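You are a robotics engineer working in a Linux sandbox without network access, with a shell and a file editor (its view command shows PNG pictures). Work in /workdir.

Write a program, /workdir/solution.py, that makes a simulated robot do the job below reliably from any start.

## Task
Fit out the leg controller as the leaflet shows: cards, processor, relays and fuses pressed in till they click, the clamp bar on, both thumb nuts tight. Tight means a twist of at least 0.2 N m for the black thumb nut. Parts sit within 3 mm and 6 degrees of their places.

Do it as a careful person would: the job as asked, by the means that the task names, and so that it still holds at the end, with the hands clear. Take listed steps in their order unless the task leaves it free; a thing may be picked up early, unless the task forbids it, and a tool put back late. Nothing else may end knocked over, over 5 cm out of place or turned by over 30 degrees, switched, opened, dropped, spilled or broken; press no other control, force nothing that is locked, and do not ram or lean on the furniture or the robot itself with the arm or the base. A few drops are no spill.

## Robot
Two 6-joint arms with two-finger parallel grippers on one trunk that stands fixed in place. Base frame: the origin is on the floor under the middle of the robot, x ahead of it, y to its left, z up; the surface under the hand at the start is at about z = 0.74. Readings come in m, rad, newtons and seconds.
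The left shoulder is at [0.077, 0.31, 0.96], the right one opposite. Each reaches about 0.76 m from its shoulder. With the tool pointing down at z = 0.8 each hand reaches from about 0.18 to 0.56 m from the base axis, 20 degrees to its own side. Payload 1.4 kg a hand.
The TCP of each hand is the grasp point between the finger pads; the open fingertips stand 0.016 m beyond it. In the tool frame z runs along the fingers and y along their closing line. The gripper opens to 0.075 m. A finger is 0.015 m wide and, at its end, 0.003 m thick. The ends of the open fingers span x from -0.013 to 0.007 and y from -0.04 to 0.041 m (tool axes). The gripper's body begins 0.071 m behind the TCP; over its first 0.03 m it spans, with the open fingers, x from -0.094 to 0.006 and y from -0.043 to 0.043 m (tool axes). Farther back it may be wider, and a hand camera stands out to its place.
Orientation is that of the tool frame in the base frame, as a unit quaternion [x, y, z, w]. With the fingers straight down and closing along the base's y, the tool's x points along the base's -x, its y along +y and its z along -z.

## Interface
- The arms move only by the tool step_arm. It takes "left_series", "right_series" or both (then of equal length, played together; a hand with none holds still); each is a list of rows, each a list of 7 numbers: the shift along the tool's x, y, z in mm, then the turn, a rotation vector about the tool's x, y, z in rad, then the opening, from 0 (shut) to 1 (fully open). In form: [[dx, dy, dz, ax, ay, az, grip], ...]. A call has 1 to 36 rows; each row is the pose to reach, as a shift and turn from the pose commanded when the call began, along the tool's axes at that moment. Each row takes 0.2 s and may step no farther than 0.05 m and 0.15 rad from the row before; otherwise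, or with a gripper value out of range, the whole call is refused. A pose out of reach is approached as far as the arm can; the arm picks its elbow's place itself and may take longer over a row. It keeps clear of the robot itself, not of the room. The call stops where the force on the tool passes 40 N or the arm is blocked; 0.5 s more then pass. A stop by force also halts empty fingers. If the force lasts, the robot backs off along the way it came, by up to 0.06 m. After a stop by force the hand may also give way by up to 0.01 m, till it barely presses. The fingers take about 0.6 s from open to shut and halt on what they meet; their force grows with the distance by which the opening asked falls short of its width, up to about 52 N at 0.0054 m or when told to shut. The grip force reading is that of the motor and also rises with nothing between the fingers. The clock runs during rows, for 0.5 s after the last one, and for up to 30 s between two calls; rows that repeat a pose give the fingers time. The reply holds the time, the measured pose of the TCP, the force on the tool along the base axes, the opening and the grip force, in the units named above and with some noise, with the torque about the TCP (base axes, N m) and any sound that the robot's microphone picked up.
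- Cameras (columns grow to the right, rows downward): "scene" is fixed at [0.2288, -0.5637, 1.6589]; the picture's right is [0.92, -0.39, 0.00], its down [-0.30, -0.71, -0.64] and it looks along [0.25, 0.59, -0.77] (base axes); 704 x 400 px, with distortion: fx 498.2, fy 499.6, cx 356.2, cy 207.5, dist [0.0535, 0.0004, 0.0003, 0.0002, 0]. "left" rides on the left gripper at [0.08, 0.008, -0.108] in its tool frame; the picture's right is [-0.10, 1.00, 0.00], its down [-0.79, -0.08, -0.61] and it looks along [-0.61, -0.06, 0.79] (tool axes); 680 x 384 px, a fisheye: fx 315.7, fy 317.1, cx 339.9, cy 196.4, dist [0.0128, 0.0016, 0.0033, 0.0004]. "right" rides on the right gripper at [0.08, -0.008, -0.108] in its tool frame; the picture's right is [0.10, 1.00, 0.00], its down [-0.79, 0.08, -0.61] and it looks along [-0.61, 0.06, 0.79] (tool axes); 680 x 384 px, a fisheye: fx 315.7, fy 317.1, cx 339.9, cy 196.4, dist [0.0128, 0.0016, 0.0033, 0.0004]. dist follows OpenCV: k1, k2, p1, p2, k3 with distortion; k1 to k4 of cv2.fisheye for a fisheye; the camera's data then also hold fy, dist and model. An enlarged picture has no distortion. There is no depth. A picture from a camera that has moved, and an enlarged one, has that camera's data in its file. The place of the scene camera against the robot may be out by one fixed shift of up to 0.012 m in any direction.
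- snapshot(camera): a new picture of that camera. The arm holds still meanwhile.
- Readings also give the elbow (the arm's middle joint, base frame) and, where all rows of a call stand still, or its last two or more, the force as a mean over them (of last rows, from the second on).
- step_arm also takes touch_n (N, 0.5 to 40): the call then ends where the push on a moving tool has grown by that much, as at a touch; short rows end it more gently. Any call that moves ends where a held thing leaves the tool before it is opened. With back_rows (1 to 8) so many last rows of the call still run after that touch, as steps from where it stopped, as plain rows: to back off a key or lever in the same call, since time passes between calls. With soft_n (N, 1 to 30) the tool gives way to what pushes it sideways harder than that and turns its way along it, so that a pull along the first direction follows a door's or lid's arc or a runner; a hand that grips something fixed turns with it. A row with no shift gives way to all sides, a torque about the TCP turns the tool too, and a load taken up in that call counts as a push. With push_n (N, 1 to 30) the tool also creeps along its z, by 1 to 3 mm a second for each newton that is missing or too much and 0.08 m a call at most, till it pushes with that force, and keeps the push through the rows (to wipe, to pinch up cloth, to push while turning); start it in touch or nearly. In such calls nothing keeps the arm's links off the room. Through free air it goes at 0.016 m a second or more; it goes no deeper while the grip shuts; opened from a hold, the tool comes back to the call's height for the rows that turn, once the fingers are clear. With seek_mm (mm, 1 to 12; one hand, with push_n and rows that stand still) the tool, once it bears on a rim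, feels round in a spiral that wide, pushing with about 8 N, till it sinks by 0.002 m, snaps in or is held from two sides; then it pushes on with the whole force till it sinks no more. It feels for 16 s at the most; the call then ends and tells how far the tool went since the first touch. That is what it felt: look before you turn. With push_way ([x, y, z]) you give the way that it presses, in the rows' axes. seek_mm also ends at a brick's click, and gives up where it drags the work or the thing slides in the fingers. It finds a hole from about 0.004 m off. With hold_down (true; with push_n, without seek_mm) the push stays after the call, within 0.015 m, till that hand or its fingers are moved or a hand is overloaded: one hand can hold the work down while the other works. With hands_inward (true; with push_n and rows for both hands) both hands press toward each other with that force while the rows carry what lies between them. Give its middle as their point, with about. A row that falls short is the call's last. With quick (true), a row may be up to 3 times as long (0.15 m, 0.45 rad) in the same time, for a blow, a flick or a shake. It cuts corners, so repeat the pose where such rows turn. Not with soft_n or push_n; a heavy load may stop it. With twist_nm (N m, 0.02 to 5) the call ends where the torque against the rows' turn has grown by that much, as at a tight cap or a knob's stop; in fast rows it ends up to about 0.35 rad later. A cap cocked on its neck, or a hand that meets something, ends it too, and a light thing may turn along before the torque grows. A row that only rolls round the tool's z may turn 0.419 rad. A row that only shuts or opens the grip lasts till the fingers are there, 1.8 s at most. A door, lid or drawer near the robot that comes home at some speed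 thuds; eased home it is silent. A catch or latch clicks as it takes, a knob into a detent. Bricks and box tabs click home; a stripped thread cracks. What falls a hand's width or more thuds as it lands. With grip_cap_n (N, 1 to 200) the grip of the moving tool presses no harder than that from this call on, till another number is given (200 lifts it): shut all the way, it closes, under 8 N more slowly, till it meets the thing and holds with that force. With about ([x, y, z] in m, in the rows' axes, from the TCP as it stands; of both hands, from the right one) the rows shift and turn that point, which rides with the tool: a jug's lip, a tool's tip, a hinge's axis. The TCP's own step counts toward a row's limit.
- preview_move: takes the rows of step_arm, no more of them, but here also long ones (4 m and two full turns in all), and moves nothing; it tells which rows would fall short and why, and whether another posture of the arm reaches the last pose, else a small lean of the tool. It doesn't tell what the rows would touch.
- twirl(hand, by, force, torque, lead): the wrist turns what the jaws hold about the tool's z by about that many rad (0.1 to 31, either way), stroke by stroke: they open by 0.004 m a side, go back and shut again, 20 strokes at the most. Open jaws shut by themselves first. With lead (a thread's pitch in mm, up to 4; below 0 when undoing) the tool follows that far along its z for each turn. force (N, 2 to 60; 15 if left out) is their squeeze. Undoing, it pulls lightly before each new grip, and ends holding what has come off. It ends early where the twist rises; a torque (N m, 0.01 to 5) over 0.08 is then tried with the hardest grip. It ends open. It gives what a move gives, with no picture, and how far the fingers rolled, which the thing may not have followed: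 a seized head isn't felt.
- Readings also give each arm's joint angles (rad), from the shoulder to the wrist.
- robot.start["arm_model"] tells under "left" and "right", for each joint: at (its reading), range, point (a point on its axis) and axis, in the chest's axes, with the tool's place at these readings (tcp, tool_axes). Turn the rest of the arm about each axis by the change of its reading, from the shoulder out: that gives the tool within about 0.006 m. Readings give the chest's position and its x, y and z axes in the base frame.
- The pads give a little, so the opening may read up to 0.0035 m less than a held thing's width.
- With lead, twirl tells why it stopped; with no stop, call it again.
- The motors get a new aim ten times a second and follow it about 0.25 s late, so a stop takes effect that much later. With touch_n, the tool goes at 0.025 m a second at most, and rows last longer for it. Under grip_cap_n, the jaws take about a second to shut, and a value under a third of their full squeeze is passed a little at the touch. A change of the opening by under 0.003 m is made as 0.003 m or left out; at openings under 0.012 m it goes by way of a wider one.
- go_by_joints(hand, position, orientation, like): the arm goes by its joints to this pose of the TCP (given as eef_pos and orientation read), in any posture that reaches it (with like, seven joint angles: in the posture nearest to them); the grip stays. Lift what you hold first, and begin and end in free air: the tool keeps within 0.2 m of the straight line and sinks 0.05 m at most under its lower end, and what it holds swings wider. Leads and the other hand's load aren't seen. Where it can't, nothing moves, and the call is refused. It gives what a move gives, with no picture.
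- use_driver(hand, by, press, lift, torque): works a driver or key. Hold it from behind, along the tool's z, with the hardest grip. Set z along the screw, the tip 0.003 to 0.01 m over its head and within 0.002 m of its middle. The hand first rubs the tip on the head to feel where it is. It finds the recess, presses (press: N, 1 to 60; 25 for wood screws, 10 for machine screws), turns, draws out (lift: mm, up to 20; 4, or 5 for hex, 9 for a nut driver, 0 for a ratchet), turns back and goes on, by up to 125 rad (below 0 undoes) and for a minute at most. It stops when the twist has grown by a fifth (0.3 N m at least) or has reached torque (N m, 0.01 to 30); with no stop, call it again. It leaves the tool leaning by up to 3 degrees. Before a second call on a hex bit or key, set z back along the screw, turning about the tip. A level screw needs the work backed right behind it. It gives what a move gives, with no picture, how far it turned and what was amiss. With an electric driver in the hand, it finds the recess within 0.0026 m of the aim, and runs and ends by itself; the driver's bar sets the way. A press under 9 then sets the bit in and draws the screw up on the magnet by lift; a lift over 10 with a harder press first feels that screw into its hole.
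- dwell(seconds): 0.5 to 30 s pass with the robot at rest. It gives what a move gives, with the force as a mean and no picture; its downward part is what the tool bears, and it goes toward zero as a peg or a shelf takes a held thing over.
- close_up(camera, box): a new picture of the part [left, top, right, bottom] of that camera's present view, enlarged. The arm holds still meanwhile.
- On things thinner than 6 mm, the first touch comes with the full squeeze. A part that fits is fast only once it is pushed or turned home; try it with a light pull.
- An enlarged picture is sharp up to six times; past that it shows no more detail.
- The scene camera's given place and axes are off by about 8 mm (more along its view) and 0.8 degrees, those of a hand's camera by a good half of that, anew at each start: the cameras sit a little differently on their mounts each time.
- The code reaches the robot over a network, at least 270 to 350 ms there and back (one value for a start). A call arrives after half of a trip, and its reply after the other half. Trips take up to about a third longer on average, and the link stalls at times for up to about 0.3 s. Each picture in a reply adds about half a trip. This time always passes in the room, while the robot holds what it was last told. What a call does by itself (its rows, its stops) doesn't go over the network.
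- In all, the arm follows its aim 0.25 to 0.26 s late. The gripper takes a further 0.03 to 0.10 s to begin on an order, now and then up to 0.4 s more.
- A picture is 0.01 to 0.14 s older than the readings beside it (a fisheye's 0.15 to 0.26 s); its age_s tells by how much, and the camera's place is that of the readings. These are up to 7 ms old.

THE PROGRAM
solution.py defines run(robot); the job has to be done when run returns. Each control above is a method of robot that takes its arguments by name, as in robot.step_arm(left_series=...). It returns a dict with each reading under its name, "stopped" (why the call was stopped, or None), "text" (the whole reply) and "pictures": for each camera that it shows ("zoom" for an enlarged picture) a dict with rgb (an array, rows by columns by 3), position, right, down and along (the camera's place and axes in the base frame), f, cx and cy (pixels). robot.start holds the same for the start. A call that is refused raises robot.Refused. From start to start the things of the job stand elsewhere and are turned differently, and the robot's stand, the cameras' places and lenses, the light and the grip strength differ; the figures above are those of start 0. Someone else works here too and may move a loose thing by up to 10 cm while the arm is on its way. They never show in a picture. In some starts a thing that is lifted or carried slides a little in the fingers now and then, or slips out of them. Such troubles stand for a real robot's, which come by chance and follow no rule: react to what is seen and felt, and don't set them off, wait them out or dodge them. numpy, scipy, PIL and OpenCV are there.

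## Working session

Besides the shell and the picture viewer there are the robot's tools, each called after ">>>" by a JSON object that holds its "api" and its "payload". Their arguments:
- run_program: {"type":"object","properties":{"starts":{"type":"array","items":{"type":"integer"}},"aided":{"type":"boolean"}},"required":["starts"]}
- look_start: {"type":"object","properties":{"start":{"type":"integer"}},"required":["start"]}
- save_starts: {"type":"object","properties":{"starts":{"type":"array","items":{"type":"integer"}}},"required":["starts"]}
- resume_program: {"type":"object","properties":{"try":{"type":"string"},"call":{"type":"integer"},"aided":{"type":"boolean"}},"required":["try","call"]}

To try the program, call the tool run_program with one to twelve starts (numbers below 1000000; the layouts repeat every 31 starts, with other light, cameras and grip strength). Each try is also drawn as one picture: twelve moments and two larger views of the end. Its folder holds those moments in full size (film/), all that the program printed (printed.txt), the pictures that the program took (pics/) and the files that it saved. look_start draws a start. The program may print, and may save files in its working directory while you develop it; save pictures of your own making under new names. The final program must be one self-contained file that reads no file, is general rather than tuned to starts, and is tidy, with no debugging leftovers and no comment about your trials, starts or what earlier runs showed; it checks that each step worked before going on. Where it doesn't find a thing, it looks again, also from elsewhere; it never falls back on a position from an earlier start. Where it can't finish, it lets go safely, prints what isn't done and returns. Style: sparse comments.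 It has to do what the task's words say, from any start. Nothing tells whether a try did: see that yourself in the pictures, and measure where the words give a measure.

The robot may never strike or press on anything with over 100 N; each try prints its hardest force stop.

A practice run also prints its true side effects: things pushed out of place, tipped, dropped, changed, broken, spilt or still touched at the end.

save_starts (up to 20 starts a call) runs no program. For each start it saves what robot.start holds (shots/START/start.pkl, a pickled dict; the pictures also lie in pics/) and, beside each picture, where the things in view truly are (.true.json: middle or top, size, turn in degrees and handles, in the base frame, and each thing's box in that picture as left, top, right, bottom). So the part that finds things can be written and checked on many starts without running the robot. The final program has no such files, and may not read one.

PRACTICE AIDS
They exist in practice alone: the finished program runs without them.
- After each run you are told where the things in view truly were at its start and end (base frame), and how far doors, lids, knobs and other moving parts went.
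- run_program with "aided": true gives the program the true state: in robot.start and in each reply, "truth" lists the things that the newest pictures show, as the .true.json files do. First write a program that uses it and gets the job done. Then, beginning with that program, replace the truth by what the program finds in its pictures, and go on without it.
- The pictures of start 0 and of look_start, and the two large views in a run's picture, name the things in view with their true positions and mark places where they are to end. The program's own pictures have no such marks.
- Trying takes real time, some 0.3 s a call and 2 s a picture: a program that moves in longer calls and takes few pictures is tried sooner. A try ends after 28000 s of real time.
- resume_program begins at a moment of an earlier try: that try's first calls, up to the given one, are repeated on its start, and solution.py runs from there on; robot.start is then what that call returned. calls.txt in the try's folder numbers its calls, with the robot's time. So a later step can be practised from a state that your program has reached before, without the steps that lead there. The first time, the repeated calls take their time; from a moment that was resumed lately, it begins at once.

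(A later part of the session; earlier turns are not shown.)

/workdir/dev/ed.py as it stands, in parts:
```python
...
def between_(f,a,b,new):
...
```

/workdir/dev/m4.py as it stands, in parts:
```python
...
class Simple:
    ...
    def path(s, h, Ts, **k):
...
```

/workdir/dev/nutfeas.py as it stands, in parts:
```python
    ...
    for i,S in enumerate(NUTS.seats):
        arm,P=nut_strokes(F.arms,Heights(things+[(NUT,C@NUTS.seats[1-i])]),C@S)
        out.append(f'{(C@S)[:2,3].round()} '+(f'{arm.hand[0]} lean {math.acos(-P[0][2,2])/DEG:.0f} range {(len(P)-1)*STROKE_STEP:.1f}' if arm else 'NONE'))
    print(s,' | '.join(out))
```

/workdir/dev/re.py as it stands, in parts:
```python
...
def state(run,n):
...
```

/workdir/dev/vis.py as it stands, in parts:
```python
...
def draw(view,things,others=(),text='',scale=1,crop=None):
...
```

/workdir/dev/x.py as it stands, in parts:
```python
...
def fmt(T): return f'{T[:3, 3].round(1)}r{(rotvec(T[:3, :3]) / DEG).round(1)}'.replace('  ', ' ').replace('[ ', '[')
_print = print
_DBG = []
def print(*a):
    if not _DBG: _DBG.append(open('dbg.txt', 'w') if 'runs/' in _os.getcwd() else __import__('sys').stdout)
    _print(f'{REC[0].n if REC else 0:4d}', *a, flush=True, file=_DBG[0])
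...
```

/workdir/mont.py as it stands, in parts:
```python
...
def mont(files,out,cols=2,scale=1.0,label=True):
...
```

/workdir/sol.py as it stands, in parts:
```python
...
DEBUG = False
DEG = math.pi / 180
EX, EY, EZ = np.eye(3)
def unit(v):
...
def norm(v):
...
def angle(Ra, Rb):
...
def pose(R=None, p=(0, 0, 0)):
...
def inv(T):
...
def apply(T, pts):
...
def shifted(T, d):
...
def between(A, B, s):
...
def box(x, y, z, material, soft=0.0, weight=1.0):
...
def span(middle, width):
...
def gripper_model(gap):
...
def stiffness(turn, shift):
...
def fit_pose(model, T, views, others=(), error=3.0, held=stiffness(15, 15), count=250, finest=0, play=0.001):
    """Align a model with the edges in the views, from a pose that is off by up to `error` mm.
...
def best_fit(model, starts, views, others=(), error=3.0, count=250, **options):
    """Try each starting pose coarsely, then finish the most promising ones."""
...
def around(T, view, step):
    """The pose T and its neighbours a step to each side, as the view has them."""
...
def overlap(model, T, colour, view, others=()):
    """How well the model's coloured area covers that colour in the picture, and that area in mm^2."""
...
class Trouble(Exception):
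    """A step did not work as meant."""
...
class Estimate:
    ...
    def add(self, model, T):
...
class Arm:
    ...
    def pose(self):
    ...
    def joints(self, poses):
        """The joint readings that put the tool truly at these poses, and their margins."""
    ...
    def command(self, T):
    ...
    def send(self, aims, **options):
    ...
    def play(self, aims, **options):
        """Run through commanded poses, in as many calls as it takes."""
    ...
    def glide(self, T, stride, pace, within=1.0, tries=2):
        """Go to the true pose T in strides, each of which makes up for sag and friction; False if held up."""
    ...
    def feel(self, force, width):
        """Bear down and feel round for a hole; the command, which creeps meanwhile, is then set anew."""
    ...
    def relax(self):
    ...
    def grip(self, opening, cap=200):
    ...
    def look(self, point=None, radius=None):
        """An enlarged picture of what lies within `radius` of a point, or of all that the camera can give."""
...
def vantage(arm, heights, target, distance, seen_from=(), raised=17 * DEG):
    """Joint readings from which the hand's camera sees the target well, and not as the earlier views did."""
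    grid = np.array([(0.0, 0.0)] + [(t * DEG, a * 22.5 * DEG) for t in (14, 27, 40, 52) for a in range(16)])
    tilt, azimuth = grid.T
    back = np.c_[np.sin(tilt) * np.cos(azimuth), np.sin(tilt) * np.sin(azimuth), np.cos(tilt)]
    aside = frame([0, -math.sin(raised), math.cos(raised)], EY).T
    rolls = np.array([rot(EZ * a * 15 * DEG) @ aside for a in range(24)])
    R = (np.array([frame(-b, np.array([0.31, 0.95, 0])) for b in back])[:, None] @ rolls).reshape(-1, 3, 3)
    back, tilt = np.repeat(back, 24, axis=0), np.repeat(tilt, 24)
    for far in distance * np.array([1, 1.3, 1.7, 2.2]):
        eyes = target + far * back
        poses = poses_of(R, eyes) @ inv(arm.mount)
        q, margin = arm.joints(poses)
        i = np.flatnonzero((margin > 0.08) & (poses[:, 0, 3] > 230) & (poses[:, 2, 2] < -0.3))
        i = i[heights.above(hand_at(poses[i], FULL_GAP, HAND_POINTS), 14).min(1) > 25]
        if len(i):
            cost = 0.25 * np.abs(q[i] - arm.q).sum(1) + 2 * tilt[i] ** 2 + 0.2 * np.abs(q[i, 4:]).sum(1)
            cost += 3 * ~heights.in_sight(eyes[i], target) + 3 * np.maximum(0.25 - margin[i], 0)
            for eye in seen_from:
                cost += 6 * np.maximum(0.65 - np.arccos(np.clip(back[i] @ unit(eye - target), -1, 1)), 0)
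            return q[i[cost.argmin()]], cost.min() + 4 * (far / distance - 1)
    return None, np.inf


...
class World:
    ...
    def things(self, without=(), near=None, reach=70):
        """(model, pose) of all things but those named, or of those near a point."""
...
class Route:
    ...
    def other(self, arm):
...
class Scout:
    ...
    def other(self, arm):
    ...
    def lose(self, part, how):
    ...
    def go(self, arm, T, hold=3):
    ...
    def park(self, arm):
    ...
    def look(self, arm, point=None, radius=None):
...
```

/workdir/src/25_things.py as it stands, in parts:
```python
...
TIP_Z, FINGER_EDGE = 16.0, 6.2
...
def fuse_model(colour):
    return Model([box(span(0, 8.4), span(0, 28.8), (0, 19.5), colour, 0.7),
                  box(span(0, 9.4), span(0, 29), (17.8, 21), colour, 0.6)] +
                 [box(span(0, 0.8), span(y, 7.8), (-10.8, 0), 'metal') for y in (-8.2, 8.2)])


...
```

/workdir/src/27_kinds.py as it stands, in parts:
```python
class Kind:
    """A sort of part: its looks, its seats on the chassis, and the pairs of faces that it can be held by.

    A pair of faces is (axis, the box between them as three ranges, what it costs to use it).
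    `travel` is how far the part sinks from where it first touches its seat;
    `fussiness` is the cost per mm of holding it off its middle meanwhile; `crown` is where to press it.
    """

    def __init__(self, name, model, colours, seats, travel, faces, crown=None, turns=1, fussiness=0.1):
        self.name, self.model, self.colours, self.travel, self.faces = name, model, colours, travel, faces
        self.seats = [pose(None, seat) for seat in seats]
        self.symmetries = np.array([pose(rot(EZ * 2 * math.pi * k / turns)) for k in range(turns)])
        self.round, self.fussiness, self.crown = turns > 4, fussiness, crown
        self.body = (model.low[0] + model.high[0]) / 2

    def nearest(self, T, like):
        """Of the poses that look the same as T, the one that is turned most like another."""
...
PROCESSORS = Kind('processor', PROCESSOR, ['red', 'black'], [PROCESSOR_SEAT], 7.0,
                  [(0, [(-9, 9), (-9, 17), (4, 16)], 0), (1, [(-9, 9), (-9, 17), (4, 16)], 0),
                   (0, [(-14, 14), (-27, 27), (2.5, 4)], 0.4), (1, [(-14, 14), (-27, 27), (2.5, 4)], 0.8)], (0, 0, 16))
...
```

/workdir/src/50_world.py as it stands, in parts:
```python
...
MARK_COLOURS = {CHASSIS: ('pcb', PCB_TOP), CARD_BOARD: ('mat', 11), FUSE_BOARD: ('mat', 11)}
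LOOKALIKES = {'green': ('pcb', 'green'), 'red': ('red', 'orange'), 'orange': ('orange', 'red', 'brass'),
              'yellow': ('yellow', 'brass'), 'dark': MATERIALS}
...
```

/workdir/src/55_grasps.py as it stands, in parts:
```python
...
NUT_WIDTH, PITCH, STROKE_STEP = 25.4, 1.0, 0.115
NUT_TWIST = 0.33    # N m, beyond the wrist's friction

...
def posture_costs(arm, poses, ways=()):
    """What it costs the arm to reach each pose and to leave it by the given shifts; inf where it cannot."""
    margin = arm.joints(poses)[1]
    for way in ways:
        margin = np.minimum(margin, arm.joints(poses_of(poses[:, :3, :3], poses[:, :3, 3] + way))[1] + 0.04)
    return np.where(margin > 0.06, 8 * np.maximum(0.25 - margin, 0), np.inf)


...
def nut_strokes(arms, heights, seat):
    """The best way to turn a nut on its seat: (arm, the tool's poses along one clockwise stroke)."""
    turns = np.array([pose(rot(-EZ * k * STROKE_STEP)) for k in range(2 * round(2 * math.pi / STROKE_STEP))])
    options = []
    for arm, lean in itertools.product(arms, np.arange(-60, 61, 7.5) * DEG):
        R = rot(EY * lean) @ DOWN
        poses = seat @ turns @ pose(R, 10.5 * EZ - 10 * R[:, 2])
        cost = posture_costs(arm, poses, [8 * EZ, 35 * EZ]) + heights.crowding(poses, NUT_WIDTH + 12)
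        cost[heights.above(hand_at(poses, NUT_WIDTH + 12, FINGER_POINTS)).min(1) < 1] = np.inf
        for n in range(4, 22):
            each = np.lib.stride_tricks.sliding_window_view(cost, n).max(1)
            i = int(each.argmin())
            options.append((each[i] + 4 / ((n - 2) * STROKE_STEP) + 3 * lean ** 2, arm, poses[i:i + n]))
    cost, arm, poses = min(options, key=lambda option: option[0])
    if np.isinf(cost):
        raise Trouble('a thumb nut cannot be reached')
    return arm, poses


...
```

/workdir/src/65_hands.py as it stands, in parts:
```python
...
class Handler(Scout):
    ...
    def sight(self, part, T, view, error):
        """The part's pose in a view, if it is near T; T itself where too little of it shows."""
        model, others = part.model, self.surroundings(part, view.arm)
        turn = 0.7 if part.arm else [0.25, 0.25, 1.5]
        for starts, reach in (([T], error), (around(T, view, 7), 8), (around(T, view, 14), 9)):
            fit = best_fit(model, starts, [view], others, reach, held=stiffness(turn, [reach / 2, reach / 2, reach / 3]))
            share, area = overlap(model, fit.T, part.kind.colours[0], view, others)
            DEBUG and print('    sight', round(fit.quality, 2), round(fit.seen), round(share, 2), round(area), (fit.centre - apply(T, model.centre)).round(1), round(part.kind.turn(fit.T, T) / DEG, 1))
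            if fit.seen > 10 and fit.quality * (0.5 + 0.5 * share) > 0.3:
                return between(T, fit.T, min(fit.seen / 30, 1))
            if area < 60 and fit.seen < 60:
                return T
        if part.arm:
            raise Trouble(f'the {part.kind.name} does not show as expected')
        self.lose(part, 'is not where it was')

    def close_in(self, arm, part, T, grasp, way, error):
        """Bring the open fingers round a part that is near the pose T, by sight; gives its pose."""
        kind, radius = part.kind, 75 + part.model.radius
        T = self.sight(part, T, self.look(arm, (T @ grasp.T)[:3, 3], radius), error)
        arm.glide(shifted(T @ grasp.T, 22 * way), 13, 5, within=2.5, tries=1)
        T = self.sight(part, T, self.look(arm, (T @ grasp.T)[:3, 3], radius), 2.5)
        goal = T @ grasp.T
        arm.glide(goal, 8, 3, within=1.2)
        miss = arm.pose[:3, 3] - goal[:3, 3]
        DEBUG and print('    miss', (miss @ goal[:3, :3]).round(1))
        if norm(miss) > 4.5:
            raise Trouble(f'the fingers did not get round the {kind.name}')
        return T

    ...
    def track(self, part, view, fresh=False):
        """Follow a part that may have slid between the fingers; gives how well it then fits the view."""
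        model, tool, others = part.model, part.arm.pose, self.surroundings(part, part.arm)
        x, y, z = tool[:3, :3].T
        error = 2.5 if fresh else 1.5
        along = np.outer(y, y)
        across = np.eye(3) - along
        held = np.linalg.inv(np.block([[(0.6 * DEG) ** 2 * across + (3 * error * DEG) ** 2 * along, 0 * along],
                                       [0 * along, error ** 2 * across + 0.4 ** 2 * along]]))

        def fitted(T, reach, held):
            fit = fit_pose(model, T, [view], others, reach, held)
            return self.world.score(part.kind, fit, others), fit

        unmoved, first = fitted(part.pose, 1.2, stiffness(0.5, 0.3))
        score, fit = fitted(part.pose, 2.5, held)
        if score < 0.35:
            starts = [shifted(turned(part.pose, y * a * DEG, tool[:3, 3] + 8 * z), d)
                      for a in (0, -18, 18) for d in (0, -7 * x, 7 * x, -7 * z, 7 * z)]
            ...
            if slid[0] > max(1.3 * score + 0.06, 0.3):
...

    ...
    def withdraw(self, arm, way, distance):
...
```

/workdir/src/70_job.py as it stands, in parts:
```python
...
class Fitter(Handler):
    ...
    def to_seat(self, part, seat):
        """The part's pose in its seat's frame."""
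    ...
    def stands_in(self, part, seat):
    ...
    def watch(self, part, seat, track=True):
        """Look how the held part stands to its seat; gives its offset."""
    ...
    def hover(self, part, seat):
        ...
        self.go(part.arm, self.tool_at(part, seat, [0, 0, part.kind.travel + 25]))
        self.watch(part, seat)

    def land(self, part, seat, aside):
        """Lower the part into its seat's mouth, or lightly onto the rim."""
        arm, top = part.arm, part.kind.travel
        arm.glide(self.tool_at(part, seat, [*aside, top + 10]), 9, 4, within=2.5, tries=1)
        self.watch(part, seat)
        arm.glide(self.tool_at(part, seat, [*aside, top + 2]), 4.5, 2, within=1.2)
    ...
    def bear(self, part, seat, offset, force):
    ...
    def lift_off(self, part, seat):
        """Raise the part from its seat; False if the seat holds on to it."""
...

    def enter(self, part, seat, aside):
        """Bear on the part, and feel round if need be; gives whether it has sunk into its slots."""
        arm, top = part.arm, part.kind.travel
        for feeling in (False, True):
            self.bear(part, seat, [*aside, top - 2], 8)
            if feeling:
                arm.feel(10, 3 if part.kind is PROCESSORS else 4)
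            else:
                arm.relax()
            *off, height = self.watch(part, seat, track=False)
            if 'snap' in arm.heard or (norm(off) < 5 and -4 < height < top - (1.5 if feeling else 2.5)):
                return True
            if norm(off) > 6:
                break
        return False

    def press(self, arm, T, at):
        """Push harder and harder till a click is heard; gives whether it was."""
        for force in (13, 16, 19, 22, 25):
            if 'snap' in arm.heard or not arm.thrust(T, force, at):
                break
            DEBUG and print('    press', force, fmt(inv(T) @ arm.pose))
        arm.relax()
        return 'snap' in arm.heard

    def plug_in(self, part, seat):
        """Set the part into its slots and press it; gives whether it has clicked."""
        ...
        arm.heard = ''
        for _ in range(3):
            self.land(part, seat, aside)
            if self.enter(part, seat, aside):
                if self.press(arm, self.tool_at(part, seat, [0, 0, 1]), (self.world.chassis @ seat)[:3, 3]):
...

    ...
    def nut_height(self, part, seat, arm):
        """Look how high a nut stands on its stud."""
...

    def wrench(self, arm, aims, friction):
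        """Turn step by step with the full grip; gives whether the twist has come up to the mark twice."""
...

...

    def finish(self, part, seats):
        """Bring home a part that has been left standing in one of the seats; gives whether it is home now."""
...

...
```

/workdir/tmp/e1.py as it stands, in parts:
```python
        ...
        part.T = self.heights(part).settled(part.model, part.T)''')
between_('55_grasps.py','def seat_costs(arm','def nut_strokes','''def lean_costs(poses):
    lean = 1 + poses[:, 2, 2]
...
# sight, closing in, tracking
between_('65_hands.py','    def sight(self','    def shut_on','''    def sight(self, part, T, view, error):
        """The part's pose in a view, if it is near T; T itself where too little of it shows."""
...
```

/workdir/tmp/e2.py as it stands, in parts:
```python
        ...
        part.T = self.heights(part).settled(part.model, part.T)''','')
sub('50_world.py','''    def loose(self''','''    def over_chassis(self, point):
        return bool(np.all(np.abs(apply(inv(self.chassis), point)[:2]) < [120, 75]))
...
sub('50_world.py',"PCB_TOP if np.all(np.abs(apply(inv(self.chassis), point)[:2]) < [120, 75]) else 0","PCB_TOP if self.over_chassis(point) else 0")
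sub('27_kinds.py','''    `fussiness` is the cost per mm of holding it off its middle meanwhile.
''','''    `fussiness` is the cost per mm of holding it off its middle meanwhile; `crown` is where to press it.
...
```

```bash
cd /workdir && export OMP_NUM_THREADS=1 OPENBLAS_NUM_THREADS=1 && grep -n "def gripper_model" -B22 -A22 src/25_things.py; cat > dev/hg.py <<'EOF'
from dev.re import *
from sol import *
ims=[]
for d in sorted(glob.glob('/workdir/runs/043_*')):
    run=d.split('/')[-1]; lines=open(d+'/dbg.txt').read().split('\n'); k=0; seen=set()
    for i,l in enumerate(lines):
        if ' bring ' in l and '(' in l:
            ns=sorted({int(m.split()[0]) for m in lines[i+1:i+12] if ' sight ' in m})[:2]
            for n in ns:
                if n in seen: continue
                seen.add(n)
                try: r,st=state(run,n-1)
                except Exception: continue
                F=st['F']; part=[a.part for a in F.arms if a.part]
                if not part: continue
                part=part[0]; giver=part.arm; taker=F.other(giver)
                if r.L[n][2]['camera']!=taker.hand: continue
                view=F.look(taker); T=part.pose; G=gripper_model(round(giver.gap*2)/2)
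                f=best_fit(G,around(giver.pose,view,6),[view],[(part.model,T)],7,held=stiffness(1,5),count=300)
                A=f.T@part.held
                oth=F.world.things([part],part.centre,90+part.model.radius)+[(G,f.T)]
                p=fit_pose(part.model,A,[view],oth,3,stiffness(0.7,2)); sh=overlap(part.model,p.T,part.kind.colours[0],view,oth)[0]
                R=taker.pose[:3,:3]
                print(run[4:],n,part.kind.name[:9],'G q %.2f n %.0f'%(f.quality,f.seen),((apply(A,part.model.centre)-part.centre)@R).round(1),'P %.2f %.0f %.2f'%(p.quality,p.seen,sh),((p.centre-apply(A,part.model.centre))@R).round(1))
                if run[4:]=='start20' and n in(564,687) or run[4:]=='start2' and n<290 and n>270: ims.append(cv2.resize(draw(view,[(G,f.T),(part.model,A)],[],f'{n}'),(520,520),interpolation=cv2.INTER_AREA))
                k+=1
        if k>=7 and 'start20' not in run: break
mont(ims[:3],'/workdir/tmp/a.png',3)
EOF
python3 -m dev.hg | grep -v pushed | sed 's/  */ /g' | cut -c3-
```

```text
1-# ---------------------------------------------------------------- the things
2-
3-FINGER = [(16, -5.5, 2.63), (-9.2, -28.7, 7.2), (-20, -36.6, 11.4), (-35, -51.3, 17.8),
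4-          (-46, -71, 22.4), (-56, -91, 22.8)]    # z, x of the swept edge, thickness
5-TIP_Z, FINGER_EDGE = 16.0, 6.2
6-
7-
8-def pad_relief(z):
9-    return -0.32 + (TIP_Z - z) * 0.0386
10-
11-
12-@functools.lru_cache(400)
13:def gripper_model(gap):
14-    solids = []
15-    for s in (-1, 1):
16-        rings = [[(x, s * (gap / 2 + y), z) for x, y in ((FINGER_EDGE, pad_relief(z)), (FINGER_EDGE, out),
17-                                                         (swept, out), (swept, pad_relief(z)))]
18-                 for z, swept, out in FINGER]
19-        for k in range(5):
20-            solids.append(Solid(rings[k + 1], rings[k], 'finger', weight=float(k < 4)))
21-            solids[-1].sharp[:] = False
22-        solids.append(box((-90, 6), (s * gap / 2, s * (gap / 2 + 23)), (-66, -54), 'finger', weight=0))
23-    solids += [box((-94, 6), (-48, 48), (-80, -66), 'finger', weight=0),
24-               rod((-44, 0), 30, (-200, -80), 'finger', sides=8, weight=0)]
25-    return Model(solids)
26-
27-
28-TABLE = 740.0
29-FUSE_COLOURS = ['yellow', 'green', 'orange', 'red']
30-PCB_TOP, POST_TOP, STUD_TOP, BAR_HEIGHT = 23.6, 70.3, 90.0, 8.0
31-CARD_SEATS = [(-54 + 36 * i, 42, 32.6) for i in range(4)]
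32-FUSE_SEATS = [(-102 + 26 * i, -38, 35.6) for i in range(4)]
33-RELAY_SEATS = [(62, -38, 34.6), (100, -38, 34.6)]
34-PROCESSOR_SEAT = (18, -38, 32.0)
35-POSTS = [(-100, 42), (100, 42)]
77 start1 177 motor car G q 0.69 n 122 [-2.8 -1.1 -0.6] P 0.74 78 0.80 [-0.2 -1.6 2.8]
81 start1 181 motor car G q 0.69 n 113 [-3.2 -2.2 0.2] P 0.70 77 0.69 [ 0.1 -1.4 2.2]
12 start1 312 relay G q 0.88 n 227 [ 2.2 1.5 -5.2] P 0.58 186 0.80 [-2.6 -0.6 5.3]
16 start1 316 relay G q 0.84 n 214 [ 2. 2. -3.9] P 0.52 180 0.80 [-2.9 -1. 4.4]
30 start1 330 relay G q 0.79 n 108 [ 1.7 0.9 -6.1] P 0.77 65 0.90 [0.1 1.5 2.6]
34 start1 334 relay G q 0.79 n 100 [ 2.2 1.1 -6.2] P 0.57 62 0.81 [-0.5 1.1 3.5]
89 start1 389 red fuse G q 0.69 n 116 [-0.7 0.7 1.2] P 0.64 98 0.76 [ 2.9 0.6 -6.2]
93 start1 393 red fuse G q 0.66 n 102 [-0.9 0.9 1.8] P 0.59 94 0.78 [ 3.1 0.6 -5.2]
41 start14 141 motor car G q 0.65 n 201 [-0.3 0. -2.5] P 0.65 171 0.89 [0.6 0.2 2.7]
45 start14 145 motor car G q 0.69 n 196 [-0.3 -0.1 -1.7] P 0.70 138 0.88 [0.6 0. 1.6]
58 start14 158 motor car G q 0.74 n 147 [ 2.7 -0.2 -4.5] P 0.66 151 0.55 [-2. 0.5 5.2]
62 start14 162 motor car G q 0.56 n 111 [ 2.6 -0.3 -3.8] P 0.64 129 0.49 [-1.9 -1.2 4.8]
15 start14 215 motor car G q 0.62 n 273 [ 0.9 -1.1 -5. ] P 0.65 157 0.81 [-1.6 0.2 4.5]
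19 start14 219 motor car G q 0.63 n 254 [ 1.3 -1. -5.1] P 0.67 159 0.81 [-2. 0. 4.7]
32 start14 232 motor car G q 0.65 n 121 [ 2.6 6.5 -3.2] P 0.21 174 0.20 [-1.2 -1.2 1.1]
36 start14 236 motor car G q 0.52 n 102 [ 1.6 6.2 -3. ] P 0.22 138 0.16 [ 0.1 -1.2 1. ]
81 start2 181 motor car G q 0.57 n 113 [-3.8 -2.2 -3.2] P 0.65 76 0.71 [-0.5 -1.2 2.8]
85 start2 185 motor car G q 0.48 n 105 [-4.4 -2.3 -0.4] P 0.69 66 0.72 [ 0.8 -2. -0.8]
77 start2 277 relay G q 0.61 n 75 [ 0.9 -1.8 -4.3] P 0.52 142 0.32 [-1.1 0.4 5.5]
81 start2 281 relay G q 0.65 n 58 [ 1. -1.8 -4.4] P 0.49 136 0.17 [-1.4 0.7 5.3]
91 start2 291 relay G q 0.54 n 67 [ 1.5 -0.6 -7. ] P 0.55 138 0.52 [-1.4 0.7 6.7]
95 start2 295 relay G q 0.53 n 55 [ 1.5 -0.9 -4.9] P 0.51 141 0.31 [-1.4 0.7 5.1]
13 start2 413 red fuse G q 0.62 n 67 [ 2.3 -1.6 -7.1] P 0.77 131 0.96 [-1.4 -0. 3.3]
17 start2 417 red fuse G q 0.62 n 51 [ 2.5 -2.6 -5.5] P 0.76 127 0.92 [-1.3 0.6 1.9]
30 start20 130 motor car G q 0.65 n 123 [-11.3 0.6 23.9] P 0.60 98 0.56 [ 0.3 1. -2. ]
34 start20 134 motor car G q 0.47 n 17 [ 2.5 0.4 -5.3] P 0.67 112 0.75 [-1.1 -0.8 3.5]
90 start20 190 motor car G q 0.68 n 74 [-9.6 0.8 19.5] P 0.55 106 0.58 [ 0.3 0.2 -0.5]
94 start20 194 motor car G q 0.40 n 17 [-5.8 -2.3 4.5] P 0.43 186 0.48 [ 2. 2.3 -5.3]
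90 start20 290 relay G q 0.64 n 100 [-0.6 1.5 2.4] P 0.93 86 0.88 [ 0.4 -2.3 -1.5]
94 start20 294 relay G q 0.70 n 91 [-0.2 1.4 1.4] P 0.92 79 0.87 [ 0.3 -2.1 -0.8]
46 start20 346 relay G q 0.59 n 101 [ 2.5 0.6 -1.9] P 0.84 131 0.92 [-2.6 -0.1 1.7]
50 start20 350 relay G q 0.64 n 66 [ 2.7 0.4 -2.8] P 0.84 128 0.93 [-2.8 -0.1 2.4]
65 start20 365 relay G q 0.33 n 80 [ 4.3 0.3 -6.9] P 0.64 188 0.76 [-2.3 0.6 8.2]
69 start20 369 relay G q 0.40 n 74 [ 8.7 0.8 -0.8] P 0.43 192 0.75 [-6.3 0.2 2.4]
83 start20 383 relay G q 0.48 n 91 [ 3.7 -1.6 -9.7] P 0.71 86 0.87 [-2. 1. 9.6]
87 start20 387 relay G q 0.56 n 95 [ 2.7 -0.5 -6.2] P 0.65 79 0.84 [-1.3 0.5 5.9]
38 start20 438 red fuse G q 0.63 n 143 [ 1.9 -1.4 -7.3] P 0.89 126 0.93 [-1.5 -0.1 4.2]
42 start20 442 red fuse G q 0.65 n 96 [ 1.6 -1.7 -4.7] P 0.93 123 0.95 [-1.4 0.1 2.9]
93 start20 493 orange fu G q 0.50 n 112 [-0.1 -0.4 1.6] P 0.64 115 0.61 [ 1.3 1.2 -2.8]
97 start20 497 orange fu G q 0.49 n 107 [ 0.5 -0.4 0.3] P 0.59 102 0.71 [ 0.9 1.2 -2.1]
11 start20 511 orange fu G q 0.82 n 72 [ 2.8 -0.2 -6. ] P 0.78 73 0.93 [-1.9 1.2 6.4]
15 start20 515 orange fu G q 0.83 n 70 [ 1. 0.2 -1.5] P 0.79 74 0.93 [0.1 0.8 2. ]
64 start20 564 green fus G q 0.70 n 120 [ 2.1 -0.1 -1.6] P 0.38 132 0.25 [-0.7 -0.3 1.3]
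74 start20 574 green fus G q 0.75 n 122 [ 1.9 -0.4 -1.7] P 0.33 133 0.21 [-0.6 -0.3 0.8]
84 start20 584 green fus G q 0.72 n 121 [ 2.2 -0.3 -1.4] P 0.42 131 0.27 [-1. -0.3 1.6]
94 start20 594 green fus G q 0.75 n 121 [ 2. -0.4 -0.7] P 0.31 126 0.20 [-0.8 -0.4 1.1]
31 start20 631 green fus G q 0.52 n 114 [-0.3 -3.9 -8.8] P 0.79 126 0.74 [-0.5 0.7 6.2]
35 start20 635 green fus G q 0.59 n 91 [ 0.1 -3.1 -9.1] P 0.75 120 0.73 [-1.7 0.6 8.1]
87 start20 687 yellow fu G q 0.59 n 125 [-1.4 3.8 1.2] P 0.40 122 0.30 [ 0.5 0.7 -2.8]
97 start20 697 yellow fu G q 0.59 n 124 [-1.7 3.9 2. ] P 0.40 119 0.26 [ 0.9 0.8 -4.3]
07 start20 707 yellow fu G q 0.59 n 124 [-1.4 3.7 1.4] P 0.38 117 0.28 [ 0.4 0.7 -3.4]
17 start20 717 yellow fu G q 0.61 n 119 [-1.2 4.3 0.6] P 0.40 121 0.31 [ 0.5 0.6 -3.1]
75 start3 175 motor car G q 0.69 n 171 [ 0.8 2.1 -1.3] P 0.50 167 0.87 [ 0.8 -0.1 2. ]
80 start3 180 motor car G q 0.58 n 176 [-1.3 2.6 1.6] P 0.43 194 0.80 [ 2.6 -1. -0.7]
94 start3 194 motor car G q 0.55 n 198 [ 1.9 0.7 -4.1] P 0.66 157 0.59 [-1.8 0.1 2.9]
98 start3 198 motor car G q 0.62 n 239 [ 1.9 2.4 -4. ] P 0.72 157 0.66 [-2. -1.8 3. ]
97 start3 297 relay G q 0.84 n 159 [-2.7 -0.5 2.2] P 0.92 89 0.88 [ 0.3 -1.5 0.1]
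01 start3 301 relay G q 0.84 n 123 [-2.4 -0.5 2.1] P 0.90 89 0.88 [ 0.2 -1.4 0.3]
56 start3 356 relay G q 0.88 n 201 [-1.5 1. 1.4] P 0.92 88 0.88 [ 0.2 -2.2 -0.9]
60 start3 360 relay G q 0.90 n 161 [-1.8 0.5 0. ] P 0.88 87 0.89 [ 0.4 -2.1 -1.2]
35 start4 135 motor car G q 0.48 n 78 [ 1. 2. -11.3] P 0.85 126 0.86 [-1.2 -0. 9.7]
40 start4 140 motor car G q 0.53 n 49 [ 1.2 2. -6.9] P 0.82 131 0.91 [-1.4 0.1 6. ]
54 start4 154 motor car G q 0.76 n 104 [-0.4 -1.7 1.4] P 0.79 78 0.74 [ 1.1 1.8 -1.5]
58 start4 158 motor car G q 0.84 n 98 [-0.5 -1.5 0.9] P 0.75 75 0.64 [ 1. 1.8 -1.1]
11 start4 211 motor car G q 0.61 n 240 [ 0.4 -0.1 -2.8] P 0.61 134 0.86 [0.6 0.2 2.9]
15 start4 215 motor car G q 0.62 n 246 [ 0.9 -0.1 -1.6] P 0.64 147 0.79 [ 0.2 -0. 1.9]
28 start4 228 motor car G q 0.76 n 98 [-0.1 -0.7 -3.6] P 0.73 97 0.72 [ 0.4 -0.4 0.9]
32 start4 232 motor car G q 0.72 n 95 [-0.5 -0.8 -3. ] P 0.80 95 0.71 [-0.1 -0.4 3.7]
64 start5 264 motor car G q 0.70 n 74 [ 4.3 -0.5 -14.2] P 0.43 64 0.53 [-0.3 -0.2 4.3]
69 start5 269 motor car G q 0.69 n 86 [-3.8 0.3 5. ] P 0.67 40 0.43 [ 3.2 -1.1 -3.6]
80 start5 380 relay G q 0.76 n 134 [12.4 -5.8 0.3] P 0.93 91 0.87 [ 0.4 -0.7 -0.1]
86 start5 386 relay G q 0.83 n 110 [ 4.9 -1.8 2. ] P 0.93 88 0.88 [ 0.6 -0.9 -0.3]
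43 start5 443 relay G q 0.71 n 99 [-1.6 1. 0.6] P 0.74 97 0.78 [-2.8 0.3 5.4]
48 start5 448 relay G q 0.65 n 74 [-1. 0.7 1.8] P 0.70 97 0.79 [-2.9 0.5 4.7]
67 start5 567 orange fu G q 0.75 n 138 [0.1 0.3 2. ] P 0.84 79 0.93 [ 0.7 0.9 -3. ]
71 start5 571 orange fu G q 0.75 n 115 [-0.2 0.7 2.3] P 0.80 75 0.92 [ 0. 0.9 -1.7]
53 start9 253 relay G q 0.81 n 98 [-0.5 1.8 -0.9] P 0.87 82 0.86 [ 0.4 -1.2 0.4]
57 start9 257 relay G q 0.77 n 102 [ 0.9 1.6 -4.1] P 0.71 77 0.80 [-0.4 -1. 3.1]
07 start9 307 relay G q 0.54 n 85 [-2.5 -2.7 3.6] P 0.69 93 0.63 [ 2.2 1.8 -3.9]
11 start9 311 relay G q 0.56 n 83 [-2.4 -2.8 3.5] P 0.65 91 0.58 [ 2.1 1.8 -3.3]
65 start9 365 red fuse G q 0.71 n 103 [-2.7 5.2 -3.2] P 0.93 54 0.89 [-2.1 -1.7 3.9]
69 start9 369 red fuse G q 0.68 n 98 [-1.7 5.3 -2.6] P 0.85 62 0.87 [-2.9 -1.9 3.7]
19 start9 419 orange fu G q 0.66 n 121 [-1.6 -2.3 2.9] P 0.87 66 0.69 [ 2.7 0.1 -4.7]
23 start9 423 orange fu G q 0.78 n 106 [-2.1 -2.1 3. ] P 0.71 75 0.61 [ 3.2 0.1 -4.6]
```

View /workdir/tmp/a.png

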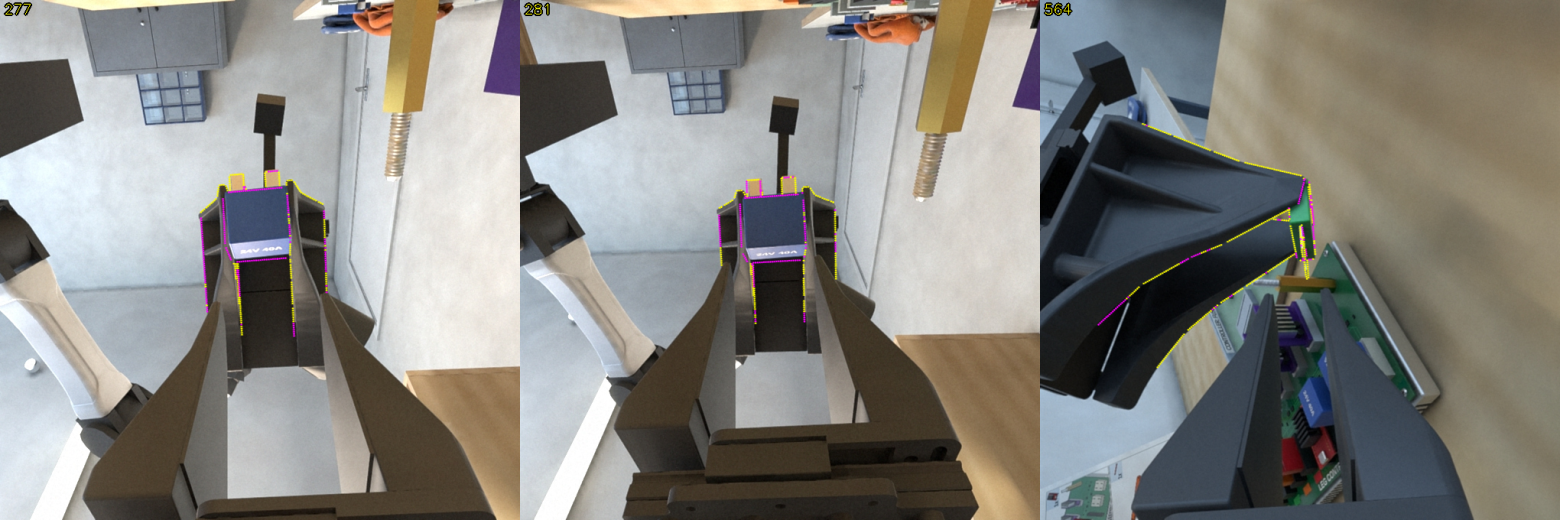

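```bash
cd /workdir && export OMP_NUM_THREADS=1 OPENBLAS_NUM_THREADS=1 && python3 - <<'EOF'
import sys; sys.path.insert(0,'/workdir')
from dev.ed import *
sub('25_things.py',"box(span(0, 8.4), span(0, 28.8), (0, 19.5), colour, 0.7)","box(span(0, 8.4), span(0, 29.1), (-0.15, 19.5), colour, 0.7)")
sub('25_things.py',"box(span(0, 9.4), span(0, 29), (17.8, 21), colour, 0.6)","box(span(0, 9.4), span(0, 29.3), (17.8, 21.2), colour, 0.6)")
sub('50_world.py',"'green': ('pcb', 'green'), ","'green': ('green',), ")
# stretched arm
sub('55_grasps.py',"""    margin = arm.joints(poses)[1]
    for way in ways:""","""    q, margin = arm.joints(poses)
    stretched = np.interp(q[:, 2], [0.57, 0.7, 0.85, 1.05], [7, 2.5, 0.7, 0])
    for way in ways:""")
sub('55_grasps.py',"8 * np.maximum(0.25 - margin, 0), np.inf)","8 * np.maximum(0.25 - margin, 0) + stretched, np.inf)")
# nut grip
sub('55_grasps.py',"""        poses = seat @ turns @ pose(R, 10.5 * EZ - 10 * R[:, 2])
""","""        height = 6 + 5.5 * math.cos(lean) + 5.85 * abs(math.sin(lean))
        poses = seat @ turns @ pose(R, height * EZ - R @ [0.35, 0, TIP_Z - 5.5])
""")
sub('55_grasps.py',"FINGER_POINTS)).min(1) < 1] = np.inf\n        for n in range(4, 22):","FINGER_POINTS)).min(1) < 4] = np.inf\n        for n in range(5, 22):")
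# sight
between_('65_hands.py',"        turn = 0.7 if part.arm","    def close_in",'''        turn, faint = 0.7 if part.arm else [0.25, 0.25, 1.5], None
        for starts, reach in (([T], error), (around(T, view, 7), 8), (around(T, view, 14), 9)):
            fit = best_fit(model, starts, [view], others, reach, held=stiffness(turn, [reach / 2, reach / 2, reach / 3]))
            share, area = overlap(model, fit.T, part.kind.colours[0], view, others)
            DEBUG and print('    sight', round(fit.quality, 2), round(fit.seen), round(share, 2), round(area), (fit.centre - apply(T, model.centre)).round(1), round(part.kind.turn(fit.T, T) / DEG, 1))
            score, found = fit.quality * (0.5 + 0.5 * share) * (fit.seen > 10), between(T, fit.T, min(fit.seen / 30, 1))
            if score > 0.3:
                return found
            if area < 60 and fit.seen < 60:
                return T
            if faint is None and score > 0.19 and norm(fit.centre - apply(T, model.centre)) < 7:
                faint = found
        if not part.arm:
            self.lose(part, 'is not where it was')
        if faint is None:
            raise Trouble(f'the {part.kind.name} does not show as expected')
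        return faint

''')
sub('65_hands.py',"""        held = np.linalg.inv(np.block([[(0.6 * DEG) ** 2 * across + (3 * error * DEG) ** 2 * along, 0 * along],
                                       [0 * along, error ** 2 * across + 0.4 ** 2 * along]]))
""","""        ray = unit(across @ (part.centre - view.T[:3, 3]))
        turning = (0.6 * DEG) ** 2 * across + (3 * error * DEG) ** 2 * along
        sliding = error ** 2 * (across - 0.8 * np.outer(ray, ray)) + 0.4 ** 2 * along
        held = np.linalg.inv(np.block([[turning, 0 * along], [0 * along, sliding]]))
""")
sub('27_kinds.py',"""        self.body = (model.low[0] + model.high[0]) / 2
""","""        self.body = (model.low[0] + model.high[0]) / 2
        self.mouth = (travel + CONTACT_HEIGHT) / 2
""")
sub('27_kinds.py',"class Kind:","CONTACT_HEIGHT = 5.4    # how high a part stands when it meets its contacts\n\n\nclass Kind:")
between_('70_job.py',"    def enter(self","    def press(self",'''    def enter(self, part, seat, aside):
        """Bear on the part, and feel round if need be; gives whether it has sunk into its slots."""
        arm, kind, heights = part.arm, part.kind, []
        for feeling in (False, True):
            self.bear(part, seat, [*aside, kind.travel - 2], 8)
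            if feeling:
                arm.feel(10, 3 if kind is PROCESSORS else 4)
            else:
                arm.relax()
            *off, height = self.watch(part, seat, track=False)
            if 'snap' in arm.heard or (norm(off) < 5 and -4 < height < kind.mouth):
                return True
            if norm(off) > 6:
                return False
            heights.append(height)
        self.rests_at(part, min(heights) - kind.travel + 0.3)
        return False

    def rests_at(self, part, excess):
        """A part on the rim that seems too high is farther from the camera than it looked."""
        way = unit((part.arm.pose @ part.arm.mount)[:3, 3] - part.centre)
        shift = np.clip(excess * way[2] / (way[2] ** 2 + 0.15), -3, 3)
        DEBUG and print('    rests', round(excess, 1), round(shift, 1))
        part.held = inv(part.arm.pose) @ shifted(part.pose, -shift * way)

''')
sub('70_job.py',"""        for _ in range(3):
            self.land(part, seat, aside)
            if self.enter""","""        for attempt in range(5):
            self.land(part, seat, aside)
            if self.enter""")
sub('70_job.py',"""                self.watch(part, seat)
                if self.stands_in(part, seat):
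                    return False
            if not self.lift_off(part, seat):
                return False
            aside = self.random.uniform(-1.2, 1.2, 2)
        self.failed[part.kind]""","""                if self.watch(part, seat)[2] < part.kind.mouth - 0.7 and self.stands_in(part, seat):
                    return False
            if not self.lift_off(part, seat):
                return False
            aside = self.random.uniform(-1, 1, 2) * [1.0, 1.8] * min(attempt / 2, 1)
        self.failed[part.kind]""")
between_('70_job.py',"    def wrench(self","    def finish(self",'''    def wrench(self, arm, aims):
        """Turn step by step with the full grip, till the twist has come up to the mark twice; gives the twists."""
        arm.grip(0)
        twists = []
        for T in aims:
            if arm.send([T] * 3):
                break
            twists.append(arm.twist)
            if sum(twist > NUT_TWIST for twist in twists) == 2:
                break
        DEBUG and print('    twists', np.round(twists, 2).tolist())
        return np.array(twists)

    def tighten(self, part, seat):
        """Run a nut down with a grip that slips at the end, then pull it tight; gives whether it is."""
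        arm, stroke = nut_strokes(self.arms, self.heights(part), self.world.chassis @ seat)
        stroke, rise = inv(self.world.chassis @ seat) @ stroke, self.to_seat(part, seat)[2, 3]
        drop = PITCH * (len(stroke) - 1) * STROKE_STEP / (2 * math.pi)
        DEBUG and print('    tighten', arm.hand, len(stroke), fmt(stroke[0]))

        def poses(lift=0):
            return self.world.chassis @ seat @ pose(None, (max(rise - 1, 0) + lift) * EZ) @ stroke

        self.park(self.other(arm))
        arm.opening = NUT_WIDTH + 18
        self.go(arm, poses(40)[0])
        rise = first_rise = self.nut_height(part, seat, arm)
        arm.glide(poses(15)[0], 9, 4, within=2.5, tries=1)
        down = tight = slipped = False
        for k in range(int((first_rise + 4) / drop) + 4):
            if k % 3 == 0 or slipped:
                rise = self.nut_height(part, seat, arm)
            if not arm.glide(poses()[0], 8, 3, within=1.5):
                raise Trouble('the fingers did not get round the thumb nut')
            aims = [arm.command(T) for T in poses()]
            if down or k * drop > first_rise + 2:
                twists = self.wrench(arm, aims[1:] + aims[-1:] * 2)
                down = twists[-2:].sum() > 2 * FREE_TWIST
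                tight = (twists > NUT_TWIST).sum() == 2 and twists[1:].min() > FREE_TWIST
            else:
                arm.grip(0, cap=25)
                down = bool(arm.send(aims + aims[-1:] * 2)) or arm.twist > FREE_TWIST
                DEBUG and print('    stroke', k, round(rise, 1), round(arm.gap, 1), arm.twist, down)
            slipped = arm.gap < NUT_WIDTH - 4
            down |= slipped
            arm.relax()
            if slipped:
                self.withdraw(arm, EZ, 20)
            arm.grip(NUT_WIDTH + 18)
            if tight:
                break
            rise -= drop * (not down)
            turn = int(np.argmin([angle(T[:3, :3], arm.aim[:3, :3]) for T in aims]))
            back = [arm.command(T) for T in poses(20 * slipped)[turn::-1]]
            arm.play(back + back[-1:])
        self.withdraw(arm, EZ, 30)
        return tight and self.nut_height(part, seat, arm) < 2.8

''')
sub('55_grasps.py',"NUT_TWIST = 0.33    # N m, beyond the wrist's friction","FREE_TWIST, NUT_TWIST = 0.13, 0.36    # N m, the wrist's friction included")
EOF
python3 build.py; sed -i 's/arm,P=nut_strokes(F.arms,Heights(things+\[(NUT,C@NUTS.seats\[1-i\])\]),C@S)/arm,P=nut_strokes(F.arms,Heights(things+[(NUT,C@NUTS.seats[1-i])]),C@S); Q=arm.joints(P)[0]/; s/range {(len(P)-1)\*STROKE_STEP:.1f}/n {len(P)} q3 {Q[:,2].min():.2f}/' dev/nutfeas.py; (python3 -m dev.nutfeas > tmp/nf.txt 2>&1 &); python3 -m dev.feas 2>&1 | tail -31; cat tmp/nf.txt | cut -c6- | awk -F'|' '{printf "%s |%s\n",$1,$2}'
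```

```text
0 [470.  54.] 34.0 0/1@0 0/1@0 0/3@0 0/7@0 1/1@15 1/2@30 1/4@30 0/1@15 0/0@0 0/0@0 0/0@0 0/0@0 1/1@0 1/7@15 7
1 [497. -70.] 3.0 1/1@15 2/1@15 3/1@15 5/2@30 5/0@15 13/1@30 -/1@30 4/0@0 2/0@0 1/0@0 1/0@0 0/0@15 1/1@0 5/5@45 7
2 [510. -63.] -15.0 1/1@15 2/1@15 4/2@30 -/4@45 5/1@15 7/1@30 -/1@30 1/0@15 1/0@0 1/0@0 0/0@0 0/0@15 1/1@15 8/5@45 5
3 [528. 135.] -172.0 2/-@30 2/-@15 1/4@15 1/3@15 0/11@0 0/4@0 0/3@0 0/-@15 1/-@15 1/-@30 1/-@30 0/2@15 5/9@45 1/2@0 5
4 [566. 139.] -89.0 2/-@30 2/-@30 2/13@30 3/9@30 0/7@15 1/3@15 1/2@30 0/11@0 0/21@0 0/-@0 0/-@0 23/-@90 2/-@30 5/6@45 5
5 [509. 132.] -91.0 1/-@15 1/11@0 1/8@15 2/4@15 0/4@0 0/1@0 0/1@15 0/8@0 0/10@0 0/-@0 0/-@0 2/7@15 1/-@15 2/3@30 6
6 [473.  51.] 76.0 0/1@0 0/1@0 0/2@0 0/2@0 0/2@15 0/4@15 0/8@15 1/1@15 1/1@30 1/1@15 1/0@15 0/0@15 1/1@0 1/5@0 6
7 [506.  54.] 171.0 2/3@30 1/2@30 1/1@15 1/1@15 0/4@0 0/1@0 0/1@0 1/4@15 1/10@30 1/12@30 2/-@30 0/1@15 5/5@45 1/1@0 5
8 [511.  59.] 160.0 2/2@30 2/2@15 1/1@15 0/1@0 0/5@0 0/2@0 0/1@0 1/4@15 1/5@30 2/11@30 5/13@30 0/2@15 5/5@45 1/1@0 6
9 [520.  50.] -90.0 1/7@30 2/4@30 2/4@30 3/2@30 1/1@15 1/0@15 1/0@15 0/1@15 0/4@0 0/4@15 0/7@0 4/5@30 2/9@30 5/2@30 6
10 [513.  55.] 85.0 1/1@15 1/2@15 0/3@0 0/4@0 1/6@30 1/13@30 1/-@15 1/4@30 1/2@30 2/1@30 4/1@30 0/1@15 2/1@15 1/5@0 5
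11 [504.  55.] 159.0 2/2@30 1/2@15 1/1@15 0/1@0 0/3@0 0/1@0 0/1@0 1/4@15 1/4@30 1/7@30 4/13@30 0/2@15 5/5@30 1/1@0 6
12 [534.  89.] 81.0 1/2@15 0/3@0 0/8@0 0/13@0 2/15@30 1/-@30 1/-@30 1/7@30 1/4@30 1/4@30 2/2@30 0/1@15 2/2@15 1/9@0 5
13 [512.  44.] -99.0 2/9@30 2/4@30 2/3@30 2/2@30 0/1@15 0/0@15 1/0@15 0/2@15 0/3@0 0/7@0 0/11@0 -/3@30 2/10@30 5/2@30 5
14 [518.  67.] -1.0 0/3@0 1/4@15 1/9@15 2/20@30 1/3@30 2/4@30 4/8@45 1/1@15 0/1@15 0/0@0 0/0@0 0/4@0 1/2@0 4/11@30 6
15 [494. -58.] -152.0 4/2@30 3/1@15 3/0@0 2/0@0 0/0@0 0/0@0 0/0@0 1/1@15 1/1@30 1/1@30 2/3@30 -/0@15 5/4@30 2/1@0 6
16 [519. 157.] -87.0 1/-@15 1/18@15 1/9@15 2/6@15 0/4@0 0/3@0 0/1@15 0/9@0 0/13@0 0/-@0 0/-@0 2/15@15 1/-@15 2/5@30 5
17 [476.  55.] -92.0 1/4@15 1/4@15 2/2@15 2/2@30 0/1@0 0/0@15 0/0@0 0/1@0 0/2@0 0/3@0 0/5@0 1/2@15 1/6@0 2/2@30 5
18 [520.  50.] -90.0 1/7@30 2/4@30 2/4@30 3/2@30 1/1@15 1/0@15 1/0@15 0/1@15 0/4@0 0/4@15 0/7@0 4/5@30 2/9@30 5/2@30 5
19 [474. -55.] -85.0 2/2@30 2/1@15 4/1@15 6/0@0 1/0@0 1/0@0 4/0@0 0/0@0 0/0@15 0/0@15 0/0@0 1/1@15 1/2@15 6/1@0 6
20 [507. -76.] 170.0 -/1@15 9/1@15 3/0@0 3/0@0 1/1@15 0/0@15 0/0@0 2/1@30 -/2@30 -/3@30 -/13@60 2/0@15 15/2@30 2/1@0 5
21 [496.  38.] 32.0 0/1@0 0/2@0 1/3@15 1/-@15 1/1@30 1/3@30 4/5@30 1/1@30 1/0@15 0/0@0 0/0@0 0/0@0 1/1@0 2/9@30 7
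22 [520.  50.] -90.0 1/7@30 2/4@30 2/4@30 3/2@30 1/1@15 1/0@15 1/0@15 0/1@15 0/4@0 0/4@15 0/7@0 4/5@30 2/9@30 5/2@30 6
23 [515. -60.] -97.0 3/3@30 4/2@30 4/2@30 6/1@15 2/1@0 3/0@0 4/0@0 1/0@15 1/1@15 0/1@15 0/1@15 13/2@30 2/5@30 9/1@15 7
24 [491.  29.] 166.0 2/2@30 1/1@15 1/1@15 1/1@15 0/2@0 0/1@0 0/1@0 1/4@15 1/4@30 1/5@30 3/13@30 0/0@15 5/3@30 1/1@0 6
25 [497.   1.] -9.0 0/2@0 1/2@15 1/3@15 2/4@30 1/1@15 3/1@30 5/3@30 1/0@15 0/0@15 0/0@0 0/0@0 0/1@15 1/1@0 5/5@45 6
26 [520.  61.] -93.0 2/9@30 2/5@30 2/4@30 2/3@30 1/1@15 1/1@15 1/0@15 0/3@15 0/4@15 0/7@0 0/10@0 5/5@30 2/10@15 5/2@30 5
27 [474. 111.] 159.0 1/2@15 0/2@0 0/2@0 0/1@0 0/6@0 0/3@0 0/2@0 0/4@0 0/4@15 1/8@15 1/13@30 0/3@15 2/5@30 1/1@0 6
28 [520.  50.] -90.0 1/7@30 2/4@30 2/4@30 3/2@30 1/1@15 1/0@15 1/0@15 0/1@15 0/4@0 0/4@15 0/7@0 4/5@30 2/9@30 5/2@30 6
29 [521.  49.] 79.0 1/1@15 1/2@15 0/4@0 0/8@0 2/6@30 1/17@30 1/-@30 1/4@30 1/2@30 2/1@30 4/1@30 0/0@15 2/1@15 1/5@0 5
30 [514. -35.] -93.0 2/3@30 3/2@30 4/2@30 5/1@30 2/1@15 2/0@0 3/0@0 1/0@15 0/1@15 0/1@15 0/1@15 5/3@30 2/5@30 7/1@15 6
4.  33.] l lean 0 n 21 q3 1.30  | [529. 145.] l lean 23 n 21 q3 1.06
5. -33.] r lean 0 n 21 q3 1.11  | [595. -23.] r lean 45 n 15 q3 0.84
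4.   3.] l lean 8 n 21 q3 1.02  | [617. -48.] r lean 45 n 9 q3 0.98
3. 107.] l lean 45 n 15 q3 0.82  | [435.  79.] l lean 0 n 21 q3 1.05
6. 240.] l lean 38 n 17 q3 1.04  | [610.  40.] l lean 45 n 13 q3 0.93
3. 231.] l lean 23 n 21 q3 1.06  | [549.  31.] l lean 38 n 15 q3 1.06
8. -36.] r lean 8 n 21 q3 1.30  | [456. 158.] l lean 0 n 21 q3 1.17
8.  -3.] l lean 45 n 13 q3 0.82  | [401.  28.] l lean 0 n 21 q3 1.04
1. -15.] r lean 45 n 12 q3 0.91  | [403.  54.] l lean 0 n 21 q3 1.16
2. 150.] l lean 30 n 18 q3 1.07  | [562. -50.] r lean 38 n 15 q3 1.05
62. -41.] r lean 15 n 21 q3 1.07  | [480. 158.] l lean 8 n 21 q3 1.25
82. -20.] r lean 38 n 12 q3 0.88  | [396.  52.] l lean 0 n 21 q3 1.20
77.  -3.] r lean 23 n 20 q3 0.95  | [508. 194.] l lean 8 n 21 q3 1.11
69. 136.] l lean 30 n 17 q3 1.00  | [538. -61.] r lean 30 n 16 q3 1.05
19. 111.] l lean 0 n 21 q3 1.29  | [619. 107.] l lean 38 n 12 q3 0.89
02. -48.] r lean 38 n 10 q3 0.91  | [ 425. -142.] r lean 0 n 21 q3 1.35
56. 259.] l lean 23 n 21 q3 1.06  | [566.  59.] l lean 38 n 15 q3 1.05
21. 153.] l lean 15 n 21 q3 1.06  | [514. -46.] r lean 30 n 19 q3 1.05
62. 150.] l lean 30 n 18 q3 1.07  | [562. -50.] r lean 38 n 15 q3 1.05
07.  48.] l lean 30 n 20 q3 1.05  | [ 525. -151.] r lean 15 n 21 q3 1.04
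598. -135.] r lean 38 n 15 q3 1.02  | [ 401. -100.] r lean 0 n 21 q3 1.36
89.  21.] l lean 0 n 21 q3 1.08  | [559. 127.] l lean 30 n 18 q3 1.02
62. 150.] l lean 30 n 18 q3 1.07  | [562. -50.] r lean 38 n 15 q3 1.05
69.  34.] l lean 45 n 16 q3 1.04  | [ 545. -164.] r lean 23 n 20 q3 1.04
78. -36.] r lean 38 n 13 q3 0.95  | [384.  12.] l lean 0 n 21 q3 1.07
05.  58.] l lean 0 n 21 q3 1.17  | [602.  27.] l lean 45 n 14 q3 0.85
67. 159.] l lean 30 n 18 q3 1.04  | [557. -41.] r lean 38 n 15 q3 1.06
52.  36.] l lean 38 n 16 q3 1.01  | [366. 108.] l lean 0 n 21 q3 1.59
62. 150.] l lean 30 n 18 q3 1.07  | [562. -50.] r lean 38 n 15 q3 1.05
61. -41.] r lean 15 n 21 q3 1.07  | [499. 155.] l lean 8 n 21 q3 1.09
61.  63.] l lean 38 n 17 q3 1.00  | [ 551. -137.] r lean 30 n 20 q3 1.03
```

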